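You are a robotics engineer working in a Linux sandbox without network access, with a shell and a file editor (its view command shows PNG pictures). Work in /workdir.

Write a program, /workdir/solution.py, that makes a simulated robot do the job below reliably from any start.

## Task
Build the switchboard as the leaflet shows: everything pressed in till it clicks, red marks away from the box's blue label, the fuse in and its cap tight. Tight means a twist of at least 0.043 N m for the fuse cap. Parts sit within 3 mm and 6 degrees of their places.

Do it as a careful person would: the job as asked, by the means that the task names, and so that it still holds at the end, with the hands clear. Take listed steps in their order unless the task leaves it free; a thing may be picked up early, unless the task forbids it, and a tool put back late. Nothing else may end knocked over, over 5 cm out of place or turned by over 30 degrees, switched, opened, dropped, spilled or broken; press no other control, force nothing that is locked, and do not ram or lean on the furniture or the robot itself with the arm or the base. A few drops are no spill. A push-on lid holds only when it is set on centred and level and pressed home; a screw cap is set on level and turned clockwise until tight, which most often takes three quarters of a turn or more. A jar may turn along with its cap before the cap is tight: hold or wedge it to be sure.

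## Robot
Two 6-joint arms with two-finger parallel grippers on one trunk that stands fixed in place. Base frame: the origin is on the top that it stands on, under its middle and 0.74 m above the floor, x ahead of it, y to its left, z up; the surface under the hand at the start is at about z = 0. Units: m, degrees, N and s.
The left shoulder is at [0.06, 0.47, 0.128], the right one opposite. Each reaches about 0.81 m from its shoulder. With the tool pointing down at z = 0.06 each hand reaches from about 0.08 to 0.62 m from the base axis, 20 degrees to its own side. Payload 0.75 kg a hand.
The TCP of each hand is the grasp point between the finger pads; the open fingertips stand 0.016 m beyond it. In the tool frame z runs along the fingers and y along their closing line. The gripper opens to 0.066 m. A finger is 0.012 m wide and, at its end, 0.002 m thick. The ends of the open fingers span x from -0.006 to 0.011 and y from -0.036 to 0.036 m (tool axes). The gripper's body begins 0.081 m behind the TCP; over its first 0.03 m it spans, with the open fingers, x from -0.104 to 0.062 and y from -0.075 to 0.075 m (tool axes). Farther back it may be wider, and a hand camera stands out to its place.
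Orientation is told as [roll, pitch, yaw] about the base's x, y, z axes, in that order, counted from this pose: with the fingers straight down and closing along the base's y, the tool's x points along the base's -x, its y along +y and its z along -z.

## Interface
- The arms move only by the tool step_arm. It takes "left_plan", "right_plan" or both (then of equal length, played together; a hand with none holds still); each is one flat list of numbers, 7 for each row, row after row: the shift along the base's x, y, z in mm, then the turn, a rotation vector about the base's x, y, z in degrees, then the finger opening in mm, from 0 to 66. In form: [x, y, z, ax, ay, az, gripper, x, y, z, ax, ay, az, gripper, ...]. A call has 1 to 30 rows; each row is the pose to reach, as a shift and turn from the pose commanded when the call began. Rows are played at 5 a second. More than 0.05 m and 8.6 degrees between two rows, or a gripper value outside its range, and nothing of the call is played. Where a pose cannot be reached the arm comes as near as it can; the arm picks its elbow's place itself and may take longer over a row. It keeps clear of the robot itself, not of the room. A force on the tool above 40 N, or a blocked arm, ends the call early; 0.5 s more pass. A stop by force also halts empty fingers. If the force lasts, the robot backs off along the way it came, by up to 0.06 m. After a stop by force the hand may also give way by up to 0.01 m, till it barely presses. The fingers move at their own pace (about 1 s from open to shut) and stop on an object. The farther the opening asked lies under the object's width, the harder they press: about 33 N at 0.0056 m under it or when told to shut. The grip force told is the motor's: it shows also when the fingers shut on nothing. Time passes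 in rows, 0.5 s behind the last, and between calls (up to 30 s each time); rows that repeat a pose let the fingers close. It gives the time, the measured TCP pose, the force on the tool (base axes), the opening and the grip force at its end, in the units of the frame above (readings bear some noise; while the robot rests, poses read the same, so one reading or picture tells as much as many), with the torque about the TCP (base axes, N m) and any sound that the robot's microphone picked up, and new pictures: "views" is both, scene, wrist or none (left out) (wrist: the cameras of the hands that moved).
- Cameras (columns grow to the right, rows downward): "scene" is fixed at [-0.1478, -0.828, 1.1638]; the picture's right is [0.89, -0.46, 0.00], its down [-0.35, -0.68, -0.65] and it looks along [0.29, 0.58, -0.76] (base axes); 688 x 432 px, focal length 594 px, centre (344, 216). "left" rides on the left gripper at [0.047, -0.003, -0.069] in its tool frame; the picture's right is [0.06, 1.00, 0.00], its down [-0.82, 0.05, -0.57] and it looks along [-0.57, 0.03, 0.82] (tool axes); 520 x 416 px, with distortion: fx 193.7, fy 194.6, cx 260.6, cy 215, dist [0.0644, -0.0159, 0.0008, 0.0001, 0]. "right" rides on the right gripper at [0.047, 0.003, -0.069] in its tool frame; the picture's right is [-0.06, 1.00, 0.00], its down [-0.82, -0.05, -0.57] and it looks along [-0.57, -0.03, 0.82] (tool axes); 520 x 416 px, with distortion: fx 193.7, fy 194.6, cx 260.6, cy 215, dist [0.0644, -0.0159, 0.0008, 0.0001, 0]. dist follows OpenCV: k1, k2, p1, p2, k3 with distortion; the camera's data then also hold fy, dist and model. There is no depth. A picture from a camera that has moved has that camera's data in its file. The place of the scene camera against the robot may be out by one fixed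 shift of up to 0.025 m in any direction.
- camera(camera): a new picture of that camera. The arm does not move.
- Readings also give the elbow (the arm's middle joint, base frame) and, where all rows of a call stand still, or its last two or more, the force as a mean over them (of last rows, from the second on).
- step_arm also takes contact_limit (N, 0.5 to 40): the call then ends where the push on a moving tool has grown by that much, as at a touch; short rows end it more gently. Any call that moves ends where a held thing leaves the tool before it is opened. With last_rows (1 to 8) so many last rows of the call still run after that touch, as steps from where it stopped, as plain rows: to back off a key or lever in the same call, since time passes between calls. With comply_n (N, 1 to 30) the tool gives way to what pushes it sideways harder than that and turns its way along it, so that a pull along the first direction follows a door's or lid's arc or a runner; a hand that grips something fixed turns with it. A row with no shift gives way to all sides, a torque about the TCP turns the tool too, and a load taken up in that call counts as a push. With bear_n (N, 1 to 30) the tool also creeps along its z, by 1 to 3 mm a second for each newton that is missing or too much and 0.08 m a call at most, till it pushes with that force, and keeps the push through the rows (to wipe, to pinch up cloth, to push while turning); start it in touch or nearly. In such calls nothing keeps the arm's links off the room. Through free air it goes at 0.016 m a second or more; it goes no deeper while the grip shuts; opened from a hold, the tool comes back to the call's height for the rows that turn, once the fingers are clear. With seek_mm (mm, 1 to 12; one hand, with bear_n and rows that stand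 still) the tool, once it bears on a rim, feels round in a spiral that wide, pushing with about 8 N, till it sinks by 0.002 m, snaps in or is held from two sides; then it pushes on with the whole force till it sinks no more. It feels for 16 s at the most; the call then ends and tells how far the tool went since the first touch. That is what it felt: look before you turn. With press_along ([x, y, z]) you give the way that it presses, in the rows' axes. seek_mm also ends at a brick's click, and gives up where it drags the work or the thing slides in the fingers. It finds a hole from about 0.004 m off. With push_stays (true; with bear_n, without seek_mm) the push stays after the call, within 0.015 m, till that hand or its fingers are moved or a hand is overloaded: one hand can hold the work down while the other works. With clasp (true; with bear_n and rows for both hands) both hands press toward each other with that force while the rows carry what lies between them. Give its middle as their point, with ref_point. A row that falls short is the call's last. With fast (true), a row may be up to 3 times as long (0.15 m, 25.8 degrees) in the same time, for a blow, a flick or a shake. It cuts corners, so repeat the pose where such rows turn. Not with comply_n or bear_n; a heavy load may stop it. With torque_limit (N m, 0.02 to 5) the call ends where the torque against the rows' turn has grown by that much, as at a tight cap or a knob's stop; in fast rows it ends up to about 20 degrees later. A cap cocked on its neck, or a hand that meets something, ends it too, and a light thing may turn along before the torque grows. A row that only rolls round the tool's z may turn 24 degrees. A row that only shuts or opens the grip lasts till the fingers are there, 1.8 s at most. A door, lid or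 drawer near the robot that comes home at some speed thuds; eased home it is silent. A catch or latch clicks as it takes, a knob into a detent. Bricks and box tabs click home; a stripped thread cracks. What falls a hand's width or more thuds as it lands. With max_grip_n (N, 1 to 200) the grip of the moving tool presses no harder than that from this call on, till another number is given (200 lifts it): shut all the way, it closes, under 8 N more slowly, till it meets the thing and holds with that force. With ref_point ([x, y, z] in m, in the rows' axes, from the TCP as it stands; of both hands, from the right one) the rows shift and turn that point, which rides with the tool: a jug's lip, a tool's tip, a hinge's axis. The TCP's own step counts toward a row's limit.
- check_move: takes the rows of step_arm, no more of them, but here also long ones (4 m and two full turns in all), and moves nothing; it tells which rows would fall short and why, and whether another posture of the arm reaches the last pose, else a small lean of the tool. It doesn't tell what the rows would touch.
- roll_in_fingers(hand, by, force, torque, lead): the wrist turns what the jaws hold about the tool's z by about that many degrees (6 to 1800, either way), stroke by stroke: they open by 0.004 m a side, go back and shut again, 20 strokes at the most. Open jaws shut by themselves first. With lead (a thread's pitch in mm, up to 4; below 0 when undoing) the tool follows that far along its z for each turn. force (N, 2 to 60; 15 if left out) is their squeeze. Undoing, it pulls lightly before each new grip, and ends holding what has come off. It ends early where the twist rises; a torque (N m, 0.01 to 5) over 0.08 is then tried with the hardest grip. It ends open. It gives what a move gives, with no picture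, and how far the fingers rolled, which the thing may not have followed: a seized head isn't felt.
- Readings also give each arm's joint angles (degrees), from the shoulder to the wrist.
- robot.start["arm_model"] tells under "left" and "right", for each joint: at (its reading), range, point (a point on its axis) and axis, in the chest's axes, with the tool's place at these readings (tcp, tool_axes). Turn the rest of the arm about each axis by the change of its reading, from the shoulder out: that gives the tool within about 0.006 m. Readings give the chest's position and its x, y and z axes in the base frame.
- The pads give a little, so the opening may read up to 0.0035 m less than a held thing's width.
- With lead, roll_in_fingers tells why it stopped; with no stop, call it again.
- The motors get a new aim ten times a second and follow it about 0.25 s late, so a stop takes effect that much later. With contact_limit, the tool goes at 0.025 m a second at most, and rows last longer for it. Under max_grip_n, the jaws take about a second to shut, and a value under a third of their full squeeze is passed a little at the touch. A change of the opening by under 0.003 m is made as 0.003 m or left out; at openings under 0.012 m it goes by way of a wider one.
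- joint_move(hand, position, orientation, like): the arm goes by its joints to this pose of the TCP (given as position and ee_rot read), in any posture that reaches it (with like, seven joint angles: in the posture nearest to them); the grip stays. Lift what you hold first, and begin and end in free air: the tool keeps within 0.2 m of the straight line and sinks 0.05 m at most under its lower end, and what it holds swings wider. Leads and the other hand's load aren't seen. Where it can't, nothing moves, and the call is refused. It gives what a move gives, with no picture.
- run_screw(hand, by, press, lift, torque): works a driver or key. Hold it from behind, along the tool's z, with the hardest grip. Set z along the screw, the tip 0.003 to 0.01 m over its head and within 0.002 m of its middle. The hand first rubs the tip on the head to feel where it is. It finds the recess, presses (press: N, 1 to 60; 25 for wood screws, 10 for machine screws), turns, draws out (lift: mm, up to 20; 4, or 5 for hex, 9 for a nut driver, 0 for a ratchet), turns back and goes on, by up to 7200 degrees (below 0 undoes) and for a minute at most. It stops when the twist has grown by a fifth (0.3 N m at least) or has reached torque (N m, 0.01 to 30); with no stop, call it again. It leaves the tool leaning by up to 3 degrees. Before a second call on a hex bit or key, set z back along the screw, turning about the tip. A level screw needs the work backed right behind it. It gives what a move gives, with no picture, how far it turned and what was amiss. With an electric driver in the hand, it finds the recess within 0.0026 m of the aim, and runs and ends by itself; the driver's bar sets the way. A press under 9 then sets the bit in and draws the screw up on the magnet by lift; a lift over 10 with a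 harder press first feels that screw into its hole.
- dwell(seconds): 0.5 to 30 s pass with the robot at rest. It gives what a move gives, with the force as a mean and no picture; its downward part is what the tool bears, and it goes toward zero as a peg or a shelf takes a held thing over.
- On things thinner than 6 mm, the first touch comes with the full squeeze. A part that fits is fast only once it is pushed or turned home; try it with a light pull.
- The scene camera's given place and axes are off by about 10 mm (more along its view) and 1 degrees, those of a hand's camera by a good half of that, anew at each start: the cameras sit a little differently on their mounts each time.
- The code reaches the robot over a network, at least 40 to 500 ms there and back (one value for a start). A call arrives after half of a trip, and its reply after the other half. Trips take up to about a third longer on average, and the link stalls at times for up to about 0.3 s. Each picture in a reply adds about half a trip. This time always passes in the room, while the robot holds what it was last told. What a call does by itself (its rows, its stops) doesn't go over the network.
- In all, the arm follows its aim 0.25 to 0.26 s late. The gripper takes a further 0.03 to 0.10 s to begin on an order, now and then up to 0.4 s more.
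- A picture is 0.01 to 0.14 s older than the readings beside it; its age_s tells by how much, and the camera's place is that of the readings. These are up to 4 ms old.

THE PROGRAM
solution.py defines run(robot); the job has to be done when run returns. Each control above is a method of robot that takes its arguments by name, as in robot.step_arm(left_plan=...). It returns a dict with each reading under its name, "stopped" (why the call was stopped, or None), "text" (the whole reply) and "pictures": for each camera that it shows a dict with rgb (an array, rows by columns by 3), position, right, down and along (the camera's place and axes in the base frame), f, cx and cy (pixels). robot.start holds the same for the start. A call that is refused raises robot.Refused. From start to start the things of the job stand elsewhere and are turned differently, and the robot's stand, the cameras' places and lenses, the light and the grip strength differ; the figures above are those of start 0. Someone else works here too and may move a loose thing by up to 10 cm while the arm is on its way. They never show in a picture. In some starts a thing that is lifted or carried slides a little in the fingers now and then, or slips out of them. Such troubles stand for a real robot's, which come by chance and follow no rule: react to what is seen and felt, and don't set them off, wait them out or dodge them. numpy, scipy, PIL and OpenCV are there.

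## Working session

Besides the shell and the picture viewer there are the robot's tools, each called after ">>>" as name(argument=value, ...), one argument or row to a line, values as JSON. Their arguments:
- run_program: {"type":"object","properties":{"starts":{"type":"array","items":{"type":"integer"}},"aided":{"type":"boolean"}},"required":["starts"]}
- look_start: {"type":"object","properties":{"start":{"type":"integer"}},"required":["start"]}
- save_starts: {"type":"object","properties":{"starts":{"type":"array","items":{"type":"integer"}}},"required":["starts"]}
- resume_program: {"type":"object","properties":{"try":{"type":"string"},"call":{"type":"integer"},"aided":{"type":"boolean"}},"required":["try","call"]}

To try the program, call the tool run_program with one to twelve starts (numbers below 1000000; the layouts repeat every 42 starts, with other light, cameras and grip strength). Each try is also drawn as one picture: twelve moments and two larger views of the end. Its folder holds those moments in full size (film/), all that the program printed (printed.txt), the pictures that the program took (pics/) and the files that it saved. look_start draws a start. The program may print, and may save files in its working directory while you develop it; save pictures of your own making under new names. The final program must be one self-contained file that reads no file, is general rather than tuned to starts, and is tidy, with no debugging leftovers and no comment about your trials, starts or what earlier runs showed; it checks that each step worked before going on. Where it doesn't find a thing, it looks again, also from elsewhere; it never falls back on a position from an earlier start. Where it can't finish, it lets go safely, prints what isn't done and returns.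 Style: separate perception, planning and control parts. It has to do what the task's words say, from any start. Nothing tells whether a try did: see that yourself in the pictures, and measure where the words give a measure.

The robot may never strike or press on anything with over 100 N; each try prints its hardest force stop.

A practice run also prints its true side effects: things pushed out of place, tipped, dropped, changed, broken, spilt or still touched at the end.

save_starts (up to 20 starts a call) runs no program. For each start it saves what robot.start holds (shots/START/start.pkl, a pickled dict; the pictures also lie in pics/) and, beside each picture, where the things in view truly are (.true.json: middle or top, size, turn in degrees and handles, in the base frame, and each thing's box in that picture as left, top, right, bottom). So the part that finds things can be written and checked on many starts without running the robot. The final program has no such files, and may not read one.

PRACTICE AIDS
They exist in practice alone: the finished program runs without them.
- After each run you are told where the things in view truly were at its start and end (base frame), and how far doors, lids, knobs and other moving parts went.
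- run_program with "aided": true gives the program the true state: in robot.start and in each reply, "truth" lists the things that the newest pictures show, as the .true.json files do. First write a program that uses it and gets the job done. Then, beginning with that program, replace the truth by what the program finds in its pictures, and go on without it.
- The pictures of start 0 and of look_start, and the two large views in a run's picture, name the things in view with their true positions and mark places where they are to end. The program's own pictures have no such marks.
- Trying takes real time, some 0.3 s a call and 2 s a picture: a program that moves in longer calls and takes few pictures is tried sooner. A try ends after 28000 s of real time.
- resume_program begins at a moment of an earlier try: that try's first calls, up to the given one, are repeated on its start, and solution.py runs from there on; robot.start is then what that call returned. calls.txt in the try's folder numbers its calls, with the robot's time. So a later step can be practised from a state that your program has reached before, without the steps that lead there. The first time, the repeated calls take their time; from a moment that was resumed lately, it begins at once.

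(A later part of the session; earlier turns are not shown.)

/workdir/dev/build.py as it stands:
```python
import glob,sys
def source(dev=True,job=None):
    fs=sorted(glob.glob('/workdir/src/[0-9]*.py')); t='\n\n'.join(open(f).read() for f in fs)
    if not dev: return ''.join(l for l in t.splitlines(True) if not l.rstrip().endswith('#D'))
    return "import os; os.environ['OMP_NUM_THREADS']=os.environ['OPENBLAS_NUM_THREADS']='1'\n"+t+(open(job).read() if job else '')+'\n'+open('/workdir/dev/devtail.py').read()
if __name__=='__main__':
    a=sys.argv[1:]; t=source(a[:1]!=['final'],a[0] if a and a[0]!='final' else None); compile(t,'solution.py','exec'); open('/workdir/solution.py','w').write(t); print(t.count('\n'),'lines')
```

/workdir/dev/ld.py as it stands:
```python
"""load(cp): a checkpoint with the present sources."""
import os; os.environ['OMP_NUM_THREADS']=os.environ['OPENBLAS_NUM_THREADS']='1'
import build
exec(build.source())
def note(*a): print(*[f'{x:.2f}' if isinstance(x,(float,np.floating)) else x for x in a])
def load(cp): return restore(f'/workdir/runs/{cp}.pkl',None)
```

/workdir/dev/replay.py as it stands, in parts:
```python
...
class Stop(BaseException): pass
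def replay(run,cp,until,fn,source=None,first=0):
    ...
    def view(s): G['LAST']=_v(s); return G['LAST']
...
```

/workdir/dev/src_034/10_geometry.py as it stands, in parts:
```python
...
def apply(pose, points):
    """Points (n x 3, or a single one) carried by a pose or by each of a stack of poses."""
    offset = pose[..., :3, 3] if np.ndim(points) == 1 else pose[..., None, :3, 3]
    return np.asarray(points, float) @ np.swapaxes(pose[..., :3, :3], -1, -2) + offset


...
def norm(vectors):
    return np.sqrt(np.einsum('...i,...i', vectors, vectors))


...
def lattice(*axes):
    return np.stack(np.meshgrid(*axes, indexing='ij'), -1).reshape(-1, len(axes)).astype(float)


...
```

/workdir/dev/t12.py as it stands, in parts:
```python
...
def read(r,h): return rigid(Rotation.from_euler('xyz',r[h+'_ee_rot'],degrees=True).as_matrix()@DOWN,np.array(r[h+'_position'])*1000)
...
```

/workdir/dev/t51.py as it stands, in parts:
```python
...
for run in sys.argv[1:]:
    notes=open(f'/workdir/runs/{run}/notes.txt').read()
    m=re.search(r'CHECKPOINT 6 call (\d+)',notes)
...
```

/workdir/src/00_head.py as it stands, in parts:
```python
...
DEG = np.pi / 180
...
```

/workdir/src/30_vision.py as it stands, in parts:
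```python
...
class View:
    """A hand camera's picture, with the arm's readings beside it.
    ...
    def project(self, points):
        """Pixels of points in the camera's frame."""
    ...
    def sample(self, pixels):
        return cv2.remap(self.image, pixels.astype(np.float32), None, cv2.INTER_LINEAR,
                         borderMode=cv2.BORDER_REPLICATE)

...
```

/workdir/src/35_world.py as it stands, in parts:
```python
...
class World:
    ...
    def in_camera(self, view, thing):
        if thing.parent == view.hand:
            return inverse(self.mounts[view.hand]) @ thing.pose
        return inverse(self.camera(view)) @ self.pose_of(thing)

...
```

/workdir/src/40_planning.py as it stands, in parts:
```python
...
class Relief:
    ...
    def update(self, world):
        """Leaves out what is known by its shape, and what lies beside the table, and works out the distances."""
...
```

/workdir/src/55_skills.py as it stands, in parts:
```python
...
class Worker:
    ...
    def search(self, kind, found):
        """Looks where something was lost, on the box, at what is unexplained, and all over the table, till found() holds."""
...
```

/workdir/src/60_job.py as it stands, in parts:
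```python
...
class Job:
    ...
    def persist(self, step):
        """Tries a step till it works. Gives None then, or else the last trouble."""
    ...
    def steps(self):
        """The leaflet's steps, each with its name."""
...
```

```bash
cd /workdir && sed -n 1,260p src/30_vision.py
```

```text
# ======================================================================================================
# Perception: single pictures
# ======================================================================================================

TABLE_COLOUR = np.array(PAINT['table'][1], float)
# How far a pixel's class (columns) speaks for the class that is expected there (rows).
SUPPORT = np.array([[1.0, -0.5, -0.3, -0.5, -1.0, -1.0, -1.0],
                    [-1.0, 1.0, -0.6, 0.0, -0.6, -0.6, -0.6],
                    [-1.0, -0.4, 1.0, 0.8, -0.2, -0.6, -0.6],
                    [-1.0, 0.1, 0.0, 1.0, -0.6, -0.6, -0.6],
                    [-1.0, -0.2, 0.0, -0.6, 1.0, 0.3, -0.6],
                    [-1.0, -0.3, -0.3, -0.3, 0.3, 3.0, -0.6],
                    [-0.3, -0.6, -0.3, -0.6, -0.6, -0.6, 1.5]], np.float32)
# The tones that the paints of each class show on a side and on a top, and their scatter.
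PAINT_TONES = {WHITE: ((0.25, 0.22, 0.08), (0.75, 0.22, 0.08), (0.25, 0.08, 0.08)),
               DARK: ((-0.95, 0.18, 0.2), (-0.5, 0.18, 0.2), (0.38, 0.1, 0.11)),
               WARM: ((-0.1, 0.42, -0.45), (0.3, 0.4, -0.35), (0.35, 0.12, 0.2)),
               RED: ((-0.3, 0.9, 0), (0, 0.9, 0), (0.4, 0.3, 0.15)), GREEN: ((-0.3, -0.45, -0.4), (0, -0.45, -0.4), (0.4, 0.2, 0.2))}


class View:
    """A hand camera's picture, with the arm's readings beside it.

    It is white-balanced on the table, whose hue is taken from this and the camera's earlier pictures (casts).
    """

    def __init__(self, picture, hand, joints, opening, casts=()):
        self.hand, self.joints, self.opening = hand, joints, opening
        self.focal = np.array([picture['f'], picture.get('fy', picture['f'])])
        self.centre = np.array([picture['cx'], picture['cy']])
        self.lens = np.array(picture.get('dist', np.zeros(5)), float)
        raw = picture['rgb'].astype(np.float32) + 1
        self.size = np.array(raw.shape[1::-1])
        small = cv2.resize(raw, None, fx=0.25, fy=0.25, interpolation=cv2.INTER_AREA).reshape(-1, 3)
        hues, lit = small / small[:, 1:2], small[:, 1] > 38
        greenness = np.where(lit & (hues[:, 0] < 1) & (hues[:, 2] > 0.7), -np.log(hues[:, 0] * hues[:, 2]) / 2, -1)
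        self.cast = np.median(hues[greenness > np.percentile(greenness, 93) - 0.05], 0)
        cast = np.median([self.cast, *casts], 0)
        table = lit & (np.abs(hues - cast).max(1) < 0.05)
        level = np.median(small[table, 1]) if table.mean() > 0.02 else 85
        self.image = raw * (TABLE_COLOUR / cast / level).astype(np.float32)
        self.labels = classify(self.image)
        self.hidden = np.zeros(raw.shape[:2], bool)

    def project(self, points):
        """Pixels of points in the camera's frame."""
        x, y = np.moveaxis(points[..., :2] / np.maximum(points[..., 2:], 1e-3), -1, 0)
        r2 = np.minimum(x * x + y * y, 3.5)
        k1, k2, p1, p2 = self.lens[:4]
        gain = 1 + r2 * (k1 + r2 * k2)
        return np.stack([x * gain + 2 * p1 * x * y + p2 * (r2 + 2 * x * x),
                         y * gain + 2 * p2 * x * y + p1 * (r2 + 2 * y * y)], -1) * self.focal + self.centre

    def rays(self, pixels):
        rays = np.ones(np.shape(pixels)[:-1] + (3,))
        rays[..., :2] = (pixels - self.centre) / self.focal
        for _ in range(4):
            rays[..., :2] += (pixels - self.project(rays)) / self.focal / 1.05
        return rays

    def sample(self, pixels):
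        return cv2.remap(self.image, pixels.astype(np.float32), None, cv2.INTER_LINEAR,
                         borderMode=cv2.BORDER_REPLICATE)

    def label_at(self, points, labels=None):
        """The class that shows where these points of the camera's frame lie; -1 where the picture doesn't tell."""
        pixels = np.rint(self.project(points)).astype(int)
        inside = (points[..., 2] > 10) & ((pixels > 2) & (pixels < self.size - 3)).all(-1)
        column, row = np.moveaxis(pixels * inside[..., None], -1, 0)
        return np.where(inside & ~self.hidden[row, column], (self.labels if labels is None else labels)[row, column], -1)

    def hide_fingers(self, mount):
        mask = np.zeros(self.hidden.shape, np.uint8)
        edge = np.array([TIP_FRONT + EDGE_FRONT * back for back in (42, 30, 15, 0)]
                        + [TIP_REAR + EDGE_REAR * back for back in (0, 25, 50, 65)]) + self.opening / 2 * Y
        for side in both(1):
            pixels = self.project(apply(inverse(mount), edge * (1, side, 1)))
            out, bottom = self.centre[0] + side * self.size[0], 2 * self.size[1]
            outline = [(out, pixels[0, 1] - 12), pixels[0] - (0, 6), *pixels[1:], (pixels[-1, 0], bottom), (out, bottom)]
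            cv2.fillPoly(mask, [np.rint(outline).astype(np.int32)], 1)
        self.hidden = cv2.dilate(mask, np.ones((7, 7) if self.opening > 10 else (3, 3), np.uint8)) > 0


def tones(image):
    """How much lighter, rosier and bluer than the table each pixel is."""
    red, green, blue = np.log(cv2.GaussianBlur(image, (0, 0), 0.7) / TABLE_COLOUR.astype(np.float32)).transpose(2, 0, 1)
    return (red + green + blue) / 3, red - green, blue - green


def classify(image):
    light, rosy, bluish = tones(image)
    labels = np.full(light.shape, TABLE, np.int8)
    labels[(rosy > 0.11) & (light > -0.2)] = WHITE
    labels[light > 0.42] = WHITE
    labels[(rosy > 0.08) & (bluish > 0.14) & (light < 0.35)] = SLATE
    labels[(light < -0.7) | ((light < -0.33) & (rosy > 0.11))] = DARK
    labels[(rosy > 0.15) & (bluish < -0.2) & (light > -0.8)] = WARM
    labels[(rosy > 0.62) & (bluish > -0.25) & (light > -0.8)] = RED
    labels[(rosy < -0.25) & (bluish < -0.2) & (light > -0.8)] = GREEN
    return labels


def render(scene, rays):
    """What the rays meet of the (shape, pose in the camera's frame) pairs: depth, item, class and normal."""
    depth, item = np.full(len(rays), np.inf), np.full(len(rays), -1)
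    label, colour, normal = np.full(len(rays), TABLE), np.tile(TABLE_COLOUR, (len(rays), 1)), np.zeros((len(rays), 3))
    directions = unit(rays)
    for index, (shape, pose) in enumerate(scene):
        middle = apply(pose, shape.middle)
        near = np.flatnonzero(middle @ middle - (directions @ middle) ** 2 < shape.radius ** 2)
        if len(near):
            far, solid, facing = shape.cast(inverse(pose)[:3, 3], rays[near] @ pose[:3, :3])
            front = far < depth[near]
            hit = near[front]
            depth[hit], item[hit], normal[hit] = far[front], index, facing[front] @ pose[:3, :3].T
            label[hit], colour[hit] = shape.classes[solid[front]], shape.colours[solid[front]]
    return depth, item, label, colour, normal


def edge_normals(view, points, steps):
    """Pixels of edge points, the edges' normals there, and the steps' lengths in pixels."""
    pixels = view.project(points)
    along = (view.project(points + 0.05 * steps) - pixels) / 0.05
    return pixels, unit(along)[:, ::-1] * (-1, 1), norm(along)


def visible_edges(view, shape, pose, others, up):
    """The edge points that should show, and the change of colour expected across each."""
    toward = inverse(pose)[:3, 3] - shape.points
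    index = np.flatnonzero(((shape.sides * toward[:, None]).sum(-1) > 0).any(1))
    index = index[view.label_at(apply(pose, shape.points[index])) >= 0]
    points = apply(pose, shape.points[index])
    normals = edge_normals(view, points, shape.steps[index] @ pose[:3, :3].T)[1]
    across = np.c_[normals / view.focal, np.zeros(len(index))]
    rays = np.concatenate([points / points[:, 2:] + reach * across for reach in (0.15, -0.15, 1.2, -1.2)])
    depth, item, _, colour, facing = render([(shape, pose), *others], rays)
    painted = norm(colour[:len(index)] - colour[len(index):2 * len(index)]) > 0
    colour[item >= 0] *= 0.68 + 0.32 * (facing[item >= 0] @ up)[:, None]
    if shape.by_hue:
        colour -= colour.mean(1, keepdims=True)
    depth, colour = depth.reshape(4, -1)[:2] - points[:, 2], colour.reshape(4, -1, 3)
    contrast = colour[0] - colour[1]
    good = painted & (np.abs(depth).min(0) < 1) & (depth.min(0) > -1.5) & (norm(contrast) > 25)
    good &= norm(colour[2] - colour[3] - contrast) < 0.5 * norm(contrast)
    return index[good], contrast[good]


def edge_profiles(view, pixels, normals, contrast, reach):
    """How much of the expected change of colour is found at each offset along the normals."""
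    offsets = np.arange(-reach - 1, reach + 1.01, 0.5)
    line = pixels[:, None] + offsets[:, None] * normals[:, None]
    colours = sum(view.sample(line + aside * normals[:, None, ::-1] * (1, -1)) for aside in (-1, 0, 1)) / 3
    change = np.einsum('ijk,ik->ij', colours[:, 4:] - colours[:, :-4], contrast)
    return offsets[2:-2], change / (contrast ** 2).sum(1)[:, None]


def nearest_peaks(offsets, strength, expected, spread):
    """The offset and strength of each profile's best peak near where it is expected."""
    peak = np.zeros(strength.shape, bool)
    peak[:, 1:-1] = (strength[:, 1:-1] >= strength[:, :-2]) & (strength[:, 1:-1] > strength[:, 2:])
    worth = peak * strength * np.exp(-0.5 * ((offsets - np.reshape(expected, (-1, 1))) / spread) ** 2)
    rows, best = np.arange(len(worth)), np.clip(worth.argmax(1), 1, len(offsets) - 2)
    before, top, after = (strength[rows, best + k] for k in (-1, 0, 1))
    fine = np.clip((before - after) / np.minimum(before - 2 * top + after, -1e-6), -1, 1)
    return offsets[best] + 0.25 * fine, np.where(worth[rows, best] > 0, top, 0)


class EdgeFit:
    """A shape's pose in the camera's frame, fitted to a picture's edges from a guess and its covariance.

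    score is the share of its edges that were found; information and pull are the normal equations of the
    picture alone, for a small change of the fitted pose.
    """

    def __init__(self, view, shape, guess, covariance, others, up):
        self.pose, self.score, self.length = guess, 0.0, 0.0
        self.information, self.pull = np.zeros((6, 6)), np.zeros(6)
        prior, scatter = np.linalg.inv(covariance), np.linalg.cholesky(covariance)
        random, reach = np.random.default_rng(0), None
        for _ in range(5):
            index, contrast = visible_edges(view, shape, self.pose, others, up)
            if len(index) < 8:
                self.score = self.length = 0.0
                return
            points = shape.points[index]
            pixels, normals, lengths = edge_normals(view, apply(self.pose, points),
                                                    shape.steps[index] @ self.pose[:3, :3].T)
            nudged = view.project(apply(self.pose @ twist(1e-4 * np.eye(6)), points))
            slope = ((nudged - pixels) * normals).sum(-1).T / 1e-4
            if reach is None:
                doubt = np.percentile(norm(slope @ scatter), 80)
                reach = np.clip(2.5 * doubt, 3, 36)
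            offsets, strength = edge_profiles(view, pixels, normals, contrast, int(reach))
            change = np.zeros(6)
            if reach > 4:
                tries = random.normal(size=(3000, 6)) @ scatter.T * min(1, reach / 2.5 / doubt)
                tries[0] = 0
                some = random.permutation(len(index))[:200]
                smooth = cv2.GaussianBlur(np.clip(strength[some], -0.1, 0.5), (0, 0), reach / 4, sigmaY=0.01)
                smooth[:, [0, -1]] = 0
                cell = np.clip(np.rint(2 * (slope[some] @ tries.T - offsets[0])).astype(int), 0, len(offsets) - 1)
                change = tries[np.take_along_axis(smooth, cell, 1).sum(0).argmax()]
            gone, share = untwist(inverse(guess) @ self.pose), np.minimum(lengths / 3, 1)
            for spread in (4, 3, 2, 1.5) if reach > 4 else (2, 1.5, 1, 1):
                found, height = nearest_peaks(offsets, strength, slope @ change, spread)
                weight = share * np.clip(height / 0.25, 0, 1) ** 2 / (1 + (2 * (found - slope @ change) / spread) ** 2) ** 2
                weight *= 5 / (1 + weight.sum() / 150)
                self.information = slope.T @ (slope * weight[:, None])
                change = np.linalg.solve(self.information + prior, slope.T @ (weight * found) - prior @ gone)
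            miss = found - slope @ change
            self.pose, self.pull = self.pose @ twist(change), slope.T @ (weight * miss)
            self.score = np.average((height > 0.12) & (np.abs(miss) < 0.9), weights=lengths)
            self.length = lengths.sum()
            if reach <= 3 and np.percentile(np.abs(slope @ change), 90) < 0.7:
                return
            reach = max(3, reach / 2.2)


def find_mount(views):
    """The camera's true pose on its hand, from the outline of the fingers at several openings."""
    nominal, edges = CAMERA_MOUNT[views[0].hand], []
    for first, last, count in ((TIP_FRONT + 32 * EDGE_FRONT, TIP_FRONT, 24), (TIP_FRONT, TIP_REAR, 6),
                               (TIP_REAR, TIP_REAR + 45 * EDGE_REAR, 30)):
        edges += [(first + (last - first) * k / (count + 3), unit(last - first)) for k in range(2, count + 2)]
    points, steps = np.swapaxes(edges, 0, 1)
    steps = np.concatenate([steps, steps * (-1, 1, -1)])
    points = [np.concatenate([(points + view.opening / 2 * Y) * (1, side, 1) for side in (1, -1)]) for view in views]

    def mounted(error):
        return shift(error[..., :3]) @ nominal @ twist(error * (0, 0, 0, DEG, DEG, DEG))

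    def outline(error):
        back = inverse(mounted(error))
        return [edge_normals(view, apply(back, p), steps @ back[:3, :3].T)[:2] for view, p in zip(views, points)]

    tries = np.pad(lattice(*[np.arange(-20, 21, 2)] * 3), ((0, 0), (0, 3)))
    worth = np.zeros(len(tries))
    for view, p, (_, normals) in zip(views, points, outline(np.zeros(6))):
        light = np.minimum(np.log(cv2.GaussianBlur(view.image.mean(2), (0, 0), 2.5)), np.log(90))
        pixels = view.project(apply(inverse(mounted(tries)), p[::2]))
        outer, inner = (cv2.remap(light, (pixels + s * normals[::2]).astype(np.float32), None, cv2.INTER_LINEAR,
                                  borderMode=cv2.BORDER_REPLICATE) for s in (4, -4))
        worth += (outer - inner).sum(1)
    error = tries[worth.argmax()]
    for spread in (4, 3, 2, 1.5):
        marks = []
        for view, (pixels, normals) in zip(views, outline(error)):
            found, height = nearest_peaks(*edge_profiles(view, pixels, normals, np.full((len(pixels), 3), 50.0), 8), 0, spread)
            marks.append((pixels + found[:, None] * normals, normals, np.clip(height / 0.3, 0, 1)))

        def misses(trial):
            return np.concatenate([((pixels - mark) * normals).sum(1) * weight
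                                   for (pixels, _), (mark, normals, weight) in zip(outline(trial), marks)]
                                  + [trial / (10, 10, 10, 1.2, 1.2, 1.2)])
        result = least_squares(misses, error, loss='cauchy', f_scale=0.15 * spread, max_nfev=12)
        error = result.x
    sharp = np.concatenate([weight for _, _, weight in marks]) > 0.5
    return mounted(error), np.mean(sharp & (np.abs(result.fun[:-6]) < 0.6))
```

```bash
cd /workdir && cat > dev/t54.py <<'E'
# rectified tops of the knob from runs
from replay import *
import numpy as np,glob,re
rows=[]; store={}
for run in sys.argv[1:]:
    notes=open(f'/workdir/runs/{run}/notes.txt').read()
    m=re.search(r'CHECKPOINT 2 call (\d+)',notes)
    if not m: continue
    ims=[]; store[run]=[]
    def fn(job,G):
        _m=G['World'].measure
        def meas(s,view,thing,*a,**k):
            r=_m(s,view,thing,*a,**k)
            if thing.kind=='knob':
                M=s.in_camera(view,thing); c=G['apply'](M,np.array([0,0,16.]))
                if np.linalg.norm(c)<200:
                    P=G['lattice'](np.arange(16,-16.1,-.2),np.arange(-16,16.1,.2),[16.])[:,[1,0,2]].reshape(161,161,3)
                    im=view.sample(view.project(G['apply'](M,P)))
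                    im=(255*np.clip(im[:,:,::-1]/220,0,1)**.6).astype(np.uint8).copy()
                    cv2.line(im,(80,0),(80,14),(0,255,255),1); cv2.line(im,(80,85),(80,161),(0,255,255),1)
                    cv2.putText(im,f"{G['DEV'].n} {str(thing.parent)[:1] if not hasattr(thing.parent,'kind') else 'B'} {int(r)}",(2,155),0,.4,(255,255,255))
                    ims.append(im)
                    store[run].append(dict(n=G['DEV'].n,parent=thing.parent if not hasattr(thing.parent,'kind') else 'box',M=M,image=view.image.astype(np.float16),hidden=view.hidden,focal=view.focal,centre=view.centre,lens=view.lens,found=r))
            return r
        G['World'].measure=meas
        if '_state' in G: G['_state']['done'].update(range(99))
        job.worker.troubles=G['Trouble'],
        job.persist(list(job.steps())[12][1])
    try: replay(run,'3',int(m.group(1)),fn)
    except Exception as e: print(run,repr(e))
    ims=ims[-9:]; ims+=[np.zeros_like(ims[0])]*(9-len(ims)); rows.append(np.hstack(ims))
cv2.imwrite('m1.png',np.vstack(rows[:7])); pickle.dump(store,open('/tmp/knobs.pkl','wb'))
E
python dev/t54.py 039_start216 039_start219 039_start221 039_start232 039_start210 039_start223 2>&1 | tail; ls runs/039_start216
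```

```text
calls.txt
cp_0.pkl
cp_1.pkl
cp_10.pkl
cp_11.pkl
cp_12.pkl
cp_13.pkl
cp_14.pkl
cp_2.pkl
cp_3.pkl
cp_4.pkl
cp_5.pkl
cp_6.pkl
cp_7.pkl
cp_8.pkl
cp_9.pkl
film
film.png
log.pkl
notes.txt
pics
printed.txt
solution.py
```

View /workdir/m1.png

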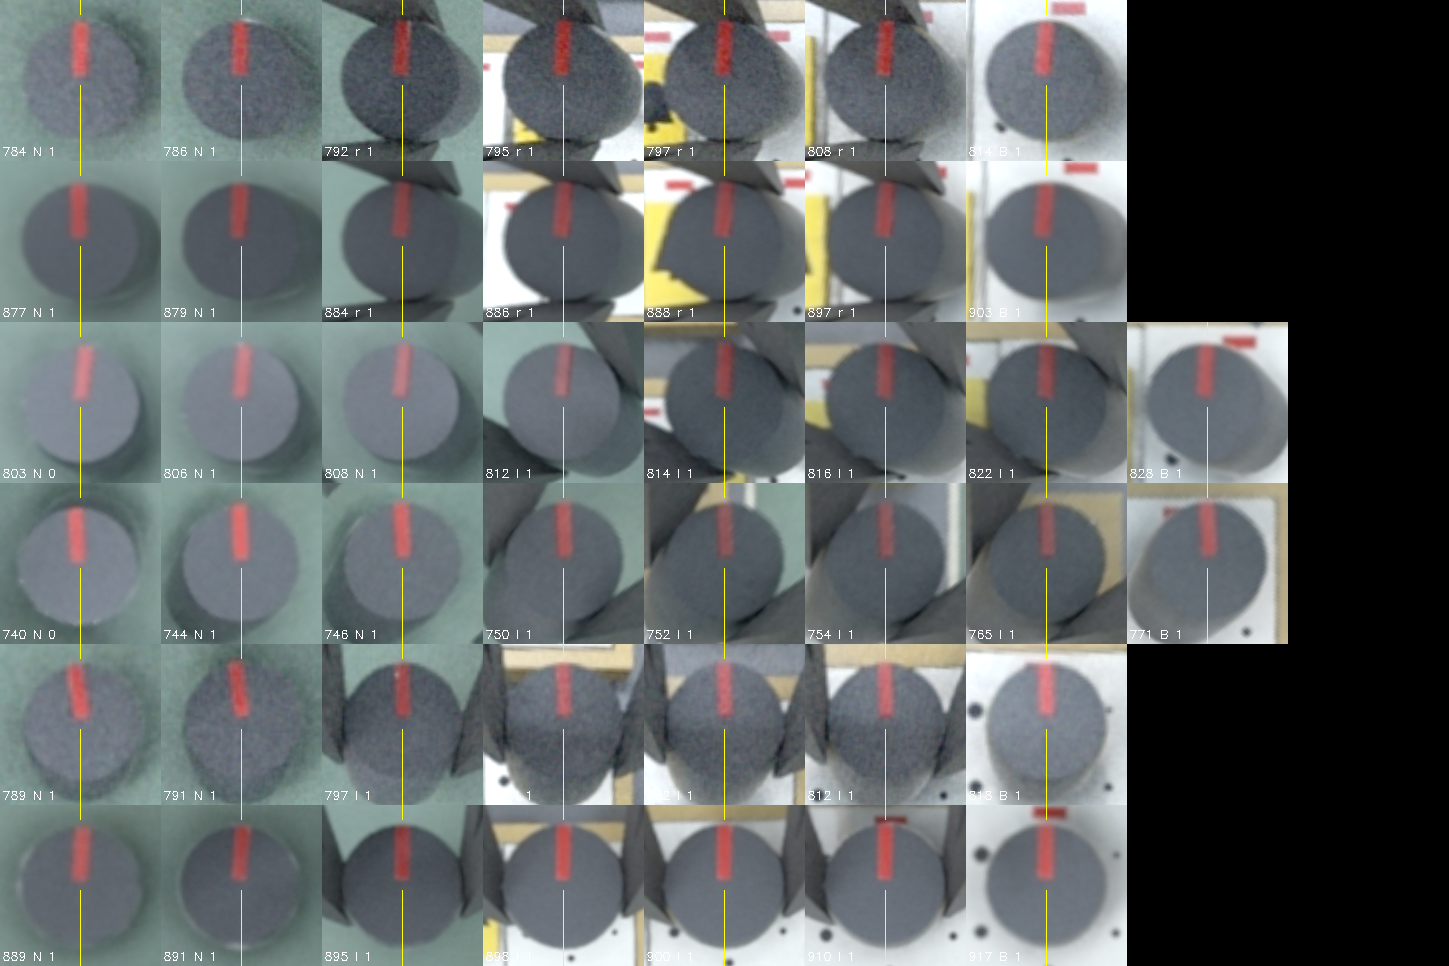

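```bash
cd /workdir && cat > dev/t55.py <<'E'
from ld import *
import pickle
S=pickle.load(open('/tmp/knobs.pkl','rb'))
def mark_angle(view, pose):
    ys, xs = np.arange(2.5, 10.6, 0.5), np.arange(-6, 6.1, 0.2)
    points = apply(pose, lattice(ys, xs, [16])[:, (1, 0, 2)]).reshape(len(ys), len(xs), 3)
    redness = cv2.blur(view.sample(view.project(points)) @ np.float32([1, -0.5, -0.5]), (5, 1))
    redness -= np.median(redness)
    peaks = redness.max(1)
    weights = np.maximum(redness - 0.35 * peaks[:, None], 1e-6)
    rows = peaks > max(0.6 * np.median(peaks), 12)
    mid=weights @ xs / weights.sum(1)
    if rows.sum()<12: return None
    p=np.polyfit(ys[rows], mid[rows], 1)
    return -np.arctan(p[0])/DEG, -np.arctan(mid[rows].mean()/ys[rows].mean())/DEG, np.std(mid[rows]-np.polyval(p,ys[rows])), np.median(peaks), rows.sum()
for run,L in S.items():
    print(run)
    for d in L:
        v=View.__new__(View); v.image=d['image'].astype(np.float32); v.focal,v.centre,v.lens=d['focal'],d['centre'],d['lens']
        r=mark_angle(v,d['M']); print('  ',d['n'],d['parent'],r and np.round(r,2))
E
python dev/t55.py
```

```text
039_start216
   784 None [ -1.14   0.1    0.02 121.86  17.  ]
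   786 None [ -0.67   2.28   0.02 100.46  17.  ]
   792 right [-3.22  1.1   0.03 75.48 17.  ]
   795 right [-3.77  1.43  0.02 87.83 17.  ]
   797 right [-3.56  0.57  0.02 91.32 17.  ]
   808 right [-3.76  0.19  0.03 88.46 17.  ]
   814 box [ -4.43   3.19   0.02 107.17  17.  ]
039_start219
   877 None [ 0.52  3.05  0.02 82.93 17.  ]
   879 None [-2.1   3.48  0.02 70.81 17.  ]
   884 right [-4.09  0.32  0.02 53.31 17.  ]
   886 right [-3.25  0.43  0.09 63.8  17.  ]
   888 right [-4.03  0.03  0.02 67.39 17.  ]
   897 right [-4.05 -0.1   0.03 65.87 17.  ]
   903 box [-4.89  3.6   0.01 78.61 17.  ]
039_start221
   803 None [-5.69 -5.77  0.03 88.24 17.  ]
   806 None [-5.4  -2.3   0.02 82.82 17.  ]
   808 None [-5.93 -0.5   0.02 69.71 17.  ]
   812 left [-5.84 -0.07  0.03 49.91 17.  ]
   814 left [-3.05 -0.32  0.01 60.08 17.  ]
   816 left [-2.   -0.24  0.01 57.69 17.  ]
   822 left [-1.59 -0.27  0.02 56.23 17.  ]
   828 box [-3.3   2.97  0.06 79.74 17.  ]
039_start232
   740 None [  2.93   6.97   0.03 118.38  17.  ]
   744 None [  2.55   2.55   0.01 126.21  17.  ]
   746 None [  2.91   0.61   0.02 112.39  17.  ]
   750 left [ 2.27 -0.56  0.01 77.5  17.  ]
   752 left [ 2.23 -0.83  0.02 49.45 17.  ]
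   754 left [ 2.12 -0.46  0.02 49.38 17.  ]
   765 left [ 2.31 -0.92  0.02 47.78 17.  ]
   771 box [ 2.93 -1.33  0.03 76.17 17.  ]
039_start210
   789 None [  8.68   3.79   0.03 117.54  17.  ]
   791 None [  7.47   4.31   0.03 100.56  17.  ]
   797 left [ 1.42 -0.63  0.02 74.54 17.  ]
   800 left [ 1.95 -0.43  0.02 84.04 17.  ]
   802 left [ 1.97 -0.42  0.02 89.58 17.  ]
   812 left [ 1.92 -0.27  0.03 93.62 17.  ]
   818 box [  1.88   0.15   0.02 114.75  17.  ]
039_start223
   889 None [-3.87 -1.64  0.01 90.35 17.  ]
   891 None [-4.55  0.99  0.01 75.51 17.  ]
   895 left [-0.77  0.19  0.03 70.32 17.  ]
   898 left [ -0.99   0.31   0.01 111.24  17.  ]
   900 left [ -0.98   0.37   0.01 111.8   17.  ]
   910 left [ -1.09   0.37   0.02 112.57  17.  ]
   917 box [ -1.     1.2    0.01 102.58  17.  ]
```

```bash
cd /workdir && for s in 229 234 216 219; do echo == $s; awk '/CHECKPOINT 2 /{f=1} f{print} /SEATED fuse \[/{exit}' runs/039_start$s/notes.txt | grep -v "bear \|route\|check " | cut -c1-170 | head -32; done; grep -h SLID runs/039_*/notes.txt runs/038_*/notes.txt | cut -c1-140
```

```text
== 229
[870 p192] CHECKPOINT 2 call 870
[870 p192]   plan fuse 6.52 [('r', 0, 7, 0.0), ('r', 1, 7, 0.5)] 2 2
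[873 p193]   take fuse 16 True [ 0.53  0.28  0.17 -1.65  1.99 -0.  ]
[875 p194]    measure fuse False score 0.45 len 56 in 0.35 shown 0.85 d [-0.    0.12 -0.05 -0.55 -0.14  0.01]
[875 p194]   take fuse 0 False [ 0.54  0.28  0.18 -1.68  2.12  0.01]
[877 p194]   grip [0.32 0.44 0.28] opening 4.70 6
[879 p195]   held [ 2.32 -0.02  0.56  0.01 -2.44  0.  ]
[879 p195]   plan fuse 0.58 [('r', 1, 9, 0.6)] 1 1
[882 p196]    measure fuse False score 0.35 len 47 in 0.64 shown 0.70 d [-0.13 -0.19  0.05 -0.11  0.12 -0.  ]
[884 p197]   align [-0.43  1.49  1.23 -0.06  0.03 -0.08] [ 0.14 -0.04 -0.06  0.09  0.01  0.01] True
[896 p197]   insert [0. 0. 0.] [-0.84 -0.38  1.45 -0.09  0.25 -0.14]
[897 p198]    SLID fuse False 0.25 0.89 [-3.74 -3.62  2.83  0.58 -1.15  0.03]
[897 p198]   inserted [-4.59 -3.82  3.75  0.43 -0.78 -0.04]
[904 p198]    borne 21.51 [ 1.2 -0.4  7.3]
[905 p198]   insert [0.   2.16 0.  ] [-3.39 -1.07 21.58 -0.12  0.31 -0.05]
[913 p198]    borne 17.19 [ 0.6 -0.1  9.4]
[914 p198]   insert [-0.   -2.16 -0.  ] [ 0.82  2.48 17.25  0.1   0.44  0.09]
[918 p198]    borne 21.14 [-0.3 -0.4  9.1]
[919 p198]   insert [2.88 0.   0.  ] [-1.89  1.93 21.44 -0.05  0.28  0.  ]
[924 p198]    borne 21.27 [0.3 0.3 8.7]
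[925 p198]   insert [-2.88 -0.   -0.  ] [-0.48 -2.83 21.26 -0.11  0.43  0.03]
[928 p199]    SLID fuse False 0.00 0.84 [  3.23   3.82  17.16  20.02 -18.86   0.07]
[928 p199]   align [  3.21   5.69  17.63  20.09 -18.82   0.12] [  3.26   3.8   17.15  19.93 -18.77  -0.12] True
[930 p200]    measure fuse False score 0.20 len 96 in 0.88 shown 0.94 d [-0.26 -0.21  0.82  0.04 -0.34  0.  ]
[930 p200]   align [-1.15  1.19  6.63 -0.45  0.56  0.4 ] [ 0.74  0.08 -0.15  0.03 -0.01  0.4 ] False
[935 p200]    borne 28.36 [ 0.5  0.6 10.6]
[936 p200]   insert [0. 0. 0.] [-2.16 -0.72 28.59 -0.32  0.58 -0.15]
[937 p200] TROUBLE the fuse did not go into its place
[943 p200]    borne 8.80 [-0.6 -5.  14.9]
[946 p200] TROUBLE no way was found to move the fuse
[946 p200]   SEARCH fuse [118.72 -85.31   0.  ] [[515.0, 65.0, 15.0], [132.0, 100.0, 14.0], [332.0, 416.0, 19.0], [347.0, -32.0, 12.0], [152.0, -261.0, 12.0], [60.0, 220.
[952 p201]   adopt? fuse True [120. -86.   3.] score 0.98 in 0.95 around 0.94 shown 1.00 0
== 234
[775 p179] CHECKPOINT 2 call 775
[775 p179]   plan fuse 6.00 [('r', 0, 0, 0.0), ('r', 1, 0, 0.0)] 2 2
[777 p180]   take fuse 16 True [ 0.14 -0.51  0.17  2.1  -0.08 -0.02]
[779 p181]    measure fuse False score 0.47 len 64 in 0.40 shown 0.83 d [-0.01 -0.19  0.02  0.75 -0.12 -0.01]
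[779 p181]   take fuse 0 False [ 0.16 -0.53  0.16  2.03 -0.13  0.06]
[781 p181]   grip [ 0.52 -0.93  0.55] opening 4.70 6
[783 p182]    SLID fuse False 0.74 0.92 [-0.37  0.87  0.31  3.17  0.06  0.03]
[783 p182]   held [-0.51 -0.28 -0.12  0.16  3.21 -0.  ]
[783 p182]   plan fuse 0.06 [('r', 1, 3, 0.1)] 1 1
[788 p184]   align [ 0.41 -0.65  0.62  0.11  0.21 -0.09] [-0.2   0.2   0.23  0.18  0.06 -0.02] True
[800 p184]   insert [0. 0. 0.] [-0.03 -0.24  0.23 -0.07  0.22 -0.16]
[801 p185]    SLID fuse False 0.72 0.89 [ 0.4   7.11  4.73 -6.4   1.45  0.02]
[801 p185]   inserted [ 0.22  6.86  4.58 -6.44  1.61 -0.17]
[807 p185]    borne 23.09 [-0.4 -0.3  8.4]
[808 p185]   insert [0.   2.16 0.  ] [-1.07 -3.   22.69  0.    0.15 -0.  ]
[814 p185]    borne 22.69 [-0.5 -0.8  8.7]
[815 p185]   insert [-0.   -2.16 -0.  ] [ 0.91  1.51 22.59 -0.    0.05  0.08]
[821 p185]    borne 21.29 [-1.   2.   9.9]
[822 p185]   insert [2.88 0.   0.  ] [-0.85 -2.9  20.88 -0.5   0.24  0.19]
[829 p185]    borne 19.77 [0.9 4.5 8.7]
[830 p185]   insert [-2.88 -0.   -0.  ] [ 0.84 -3.13 19.62 -0.2   0.64  0.21]
[833 p186]   align [-0.69  4.89 -7.1  11.77  0.03 -0.35] [-0.95  3.58 -5.73 11.67  0.18 -0.23] True
[835 p187]    SLID fuse False 0.51 0.91 [-0.02  3.63  3.62 19.02 -0.63  0.36]
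[835 p187]   align [-1.08  4.21  2.38 19.07 -0.56 -0.05] [ 0.    3.52  3.18 19.17 -0.61 -0.01] True
[837 p188]   align [-1.15  0.91  1.75 -0.68 -0.32  0.12] [ 0.14  0.86  0.94 -0.67 -0.53  0.07] True
[847 p188]   insert [0. 0. 0.] [ 0.21  0.66 -0.94  0.16  0.05 -0.22]
[848 p189]    SLID fuse False 0.56 1.00 [-0.08 -1.21  1.6   5.28 -0.53  0.02]
[848 p189]   inserted [-0.07 -0.69  0.05  6.5  -0.7  -0.05]
[851 p190]    measure fuse False score 0.39 len 73 in 0.76 shown 0.52 d [-0.06  0.01  1.29 -0.52 -0.3  -0.01]
[857 p192]   SEATED fuse [-0.05 -0.12  0.04  0.19 -0.08 -0.  ]
== 216
[814 p172] CHECKPOINT 2 call 814
[814 p172]   plan fuse 6.00 [('r', 0, 0, 0.0), ('r', 1, 0, 0.0)] 2 2
[816 p173]   take fuse 16 True [ 0.12  0.03  0.01  0.03  0.16 -0.03]
[818 p174]   take fuse 0 True [ 0.13 -0.02 -0.04  0.06  0.26 -0.09]
[821 p174]   grip [ 0.04 -0.1  -0.33] opening 4.60 6
[823 p175]   held [ 0.19 -0.12 -0.34 -0.02 -0.37 -0.  ]
[823 p175]   plan fuse 0.00 [('r', 1, 0, 0.0)] 1 1
[828 p177]   align [ 0.38 -0.39 -2.04  0.68  0.41 -0.02] [-0.25  0.14  0.21  0.44  0.1   0.02] True
[840 p177]   insert [0. 0. 0.] [-0.5   0.09 -0.03  0.01 -0.01  0.01]
[841 p178]    measure fuse False score 0.32 len 28 in 0.32 shown 0.37 d [ 0.   -0.02 -0.1  -0.1   0.09  0.01]
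[841 p178]   inserted [-0.64  0.15 -0.21  0.01 -0.02  0.06]
[844 p179]   SEATED fuse [-0.04  0.17 -0.44 -0.2  -0.04 -0.  ]
== 219
[903 p197] CHECKPOINT 2 call 903
[903 p197]   plan fuse 6.00 [('r', 0, 0, 0.0), ('r', 1, 0, 0.0)] 2 2
[905 p198]   take fuse 16 True [-0.04  0.24 -0.05 -0.08  0.45 -0.04]
[907 p199]   take fuse 0 True [-0.06  0.21 -0.02 -0.01  0.33 -0.04]
[909 p199]   grip [-0.85 -0.73 -0.68] opening 4.70 6
[911 p200]   held [-0.29 -0.15 -0.59  0.04 -0.42 -0.  ]
[911 p200]   plan fuse 0.00 [('r', 1, 0, 0.0)] 1 1
[913 p201]    measure fuse False score 0.15 len 55 in 0.75 shown 0.68 d [ 0.02 -0.09 -0.08 -0.   -0.05 -0.01]
[915 p202]    measure fuse False score 0.40 len 57 in 0.75 shown 0.68 d [ 0.05  0.21  0.19  0.28 -0.04 -0.01]
[915 p202]   align [ 0.61 -0.7   0.47  0.04  0.14  0.06] [-0.12 -0.04  0.09 -0.09  0.01  0.  ] False
[927 p202]   insert [0. 0. 0.] [-0.04  0.39 -1.44 -0.13 -0.04  0.04]
[928 p203]    measure fuse False score 0.45 len 18 in 0.11 shown 0.33 d [ 0.01 -0.    0.03  0.08  0.04 -0.  ]
[928 p203]   inserted [-0.4   0.06 -1.7  -0.13  0.07 -0.03]
[931 p204]    measure fuse False score 0.22 len 44 in 0.61 shown 0.60 d [-0.05 -0.16 -0.11  0.27 -0.14 -0.01]
[937 p206]   SEATED fuse [-0.03 -0.07 -0.03  0.11 -0.05 -0.  ]
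[102 p36]    SLID switch False 0.62 0.83 [  4.32  -0.02  -1.51  -1.02 -10.58   0.39]
[108 p37]    SLID switch False 0.66 0.98 [-3.24  0.1   1.87  0.78  8.61 -0.01]
[671 p146]    SLID regulator False 0.65 0.82 [-0.8   0.24 -4.64  0.53  1.98  0.1 ]
[334 p82]    SLID socket False 0.68 0.88 [-0.33 -0.31 -1.9  -0.54  2.54 -0.28]
[540 p120]    SLID pilot light False 0.77 0.99 [-0.06  0.03 -2.01  0.02 -0.1   0.05]
[622 p135]    SLID switch False 0.13 0.83 [ 1.47 -0.09 -3.91 -0.29 -3.48 -0.29]
[814 p177]    SLID knob False 0.85 0.97 [ 0.06 -0.   -0.44 -1.3  -2.37 -2.92]
[102 p36]    SLID switch False 0.82 1.00 [-0.2  -0.02 -0.03 -0.05 -0.2   0.45]
[393 p93]    SLID fuse holder False 0.59 0.89 [  7.42   0.    -1.64   0.09 -13.09  -0.01]
[398 p94]    SLID fuse holder False 0.54 0.94 [-7.29 -0.12  3.51 -0.39 14.29 -0.16]
[943 p204]    SLID fuse False 0.28 0.87 [-0.05 -1.59 -0.28  5.43 -0.24 -0.  ]
[979 p214]    SLID fuse cap False 0.48 0.78 [-0.06 -1.05 -0.76 -2.86 -0.04  0.06]
[897 p198]    SLID fuse False 0.25 0.89 [-3.74 -3.62  2.83  0.58 -1.15  0.03]
[928 p199]    SLID fuse False 0.00 0.84 [  3.23   3.82  17.16  20.02 -18.86   0.07]
[390 p96]    SLID fuse holder True 0.32 0.95 [ 0.43 -0.4  -3.98  0.98  1.    0.39]
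[464 p110]    SLID pilot light True 0.09 0.98 [0.56 4.84 4.44 0.72 1.48 0.02]
[578 p133]    SLID switch False 0.11 0.92 [ 0.48 -0.23 -3.78 -0.48 -1.19 -0.1 ]
[807 p177]    SLID frame False 0.00 1.00 [-0.1  -0.08 -4.27 -0.26  0.11 -0.11]
[391 p98]    SLID pilot light False 0.87 1.00 [ 0.01  0.11 -0.12  0.16  0.89 -0.  ]
[397 p99]    SLID pilot light False 0.85 0.99 [ 0.19  0.05 -0.16  0.08  0.64  0.22]
[97 p36]    SLID switch False 0.25 1.00 [-2.53  0.25 -2.78  0.55  4.04 -0.17]
[783 p182]    SLID fuse False 0.74 0.92 [-0.37  0.87  0.31  3.17  0.06  0.03]
[801 p185]    SLID fuse False 0.72 0.89 [ 0.4   7.11  4.73 -6.4   1.45  0.02]
[835 p187]    SLID fuse False 0.51 0.91 [-0.02  3.63  3.62 19.02 -0.63  0.36]
[848 p189]    SLID fuse False 0.56 1.00 [-0.08 -1.21  1.6   5.28 -0.53  0.02]
[256 p67]    SLID socket False 0.59 0.87 [-0.47 -0.11 -2.95 -0.18  1.14  0.11]
[306 p76]    SLID switch False 0.68 0.93 [-1.57 -0.13  0.98  0.27  3.33 -0.02]
[353 p85]    SLID fuse holder True 0.71 0.98 [ 1.48  1.84 -2.21  1.11  0.05  0.18]
[752 p165]    SLID fuse holder True 0.72 0.91 [-0.01 -2.48  1.22 -5.13  2.27 -1.11]
[898 p193]    SLID fuse holder True 0.46 0.99 [-1.11 -0.34  2.21 -0.2   1.39  0.55]
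[915 p197]    SLID fuse holder True 0.53 0.95 [ 0.97 -9.95 -0.21 -0.13 -3.12  1.57]
[1218 p246]    SLID regulator False 0.58 0.87 [-4.48  0.17  1.89  0.39  9.89  0.06]
[1380 p279]    SLID frame False 0.72 1.00 [ 0.2   0.07 -0.71  0.39 -1.85 -0.03]
[1462 p299]    SLID fuse False 0.53 0.73 [-0.11 -0.56 -5.06 -3.84  2.96 -0.09]
[1507 p313]    SLID fuse cap False 0.85 1.00 [ 0.08  1.09  0.91 -0.34  0.15 -0.07]
[1533 p318]    SLID fuse cap False 0.90 1.00 [-1.07  2.77  1.4   8.5   1.29  0.71]
[355 p94]    SLID fuse holder False 0.22 0.91 [-0.21  0.02 -2.67  0.03  0.4   0.27]
[687 p161]    SLID regulator False 0.08 0.80 [-0.02  0.03 -4.35  0.25  0.07 -0.04]
[859 p195]    SLID frame True 0.85 0.99 [-1.62  0.28  0.09 -0.61 -0.48 -0.53]
[904 p205]    SLID frame True 0.55 0.91 [-2.01 -1.7  -1.6   1.29  0.83 -0.99]
[904 p205]    SLID frame True 0.65 0.89 [-0.    2.11 -0.89 -4.53  1.66  1.86]
[1264 p288]    SLID knob True 0.73 0.91 [-0.35  0.87 -0.48  4.49  0.28 15.22]
[1278 p291]    SLID knob True 0.62 0.80 [ 0.17  0.07 -1.57 -4.93  0.91  5.71]
[318 p78]    SLID socket False 0.65 0.90 [ 0.34 -0.27 -4.07 -0.25 -0.43 -0.25]
[325 p80]    SLID socket True 0.61 0.92 [-1.9  -0.2  -0.23  0.18  4.16  0.65]
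[337 p87]    SLID socket False 0.77 0.92 [ 1.35 -0.06  0.93 -0.09 -2.49 -0.16]
[385 p97]    SLID fuse holder False 0.84 0.95 [ 0.75 -0.08 -0.19 -0.15 -0.5  -0.41]
[649 p156]    SLID bell push False 0.60 0.79 [-2.02 -0.78  1.25 -0.82  3.4  -0.32]
[847 p193]    SLID knob False 0.91 1.00 [-0.91  0.08 -1.01 -0.62  4.59 -0.87]
[876 p201]    SLID knob True 0.86 1.00 [-0.49  0.66 -3.24 -1.97 -1.93  0.59]
[923 p212]    SLID fuse True 0.00 0.89 [ 3.43  3.4  -0.08  7.15 -0.81  0.02]
[931 p214]    SLID fuse False 0.54 0.83 [-0.67 -0.73 -2.49 -0.65 -4.17  0.08]
[363 p88]    SLID socket False 0.61 0.82 [ 0.65 -0.   -3.59  0.02 -1.25 -0.06]
[912 p198]    SLID knob True 0.61 0.79 [-0.13 -0.44 -4.92  1.66  6.64  2.74]
[929 p203]    SLID knob False 0.71 1.00 [ 1.42 -1.08 -1.6  -1.44 -2.07  0.34]
[1604 p393]    SLID fuse cap True 0.45 0.73 [  4.05  -2.23   5.52  -0.17 -12.99   5.39]
[2068 p537]    SLID fuse cap False 0.35 0.78 [12.05  0.63 -2.84 -0.84 -7.59 -0.01]
```

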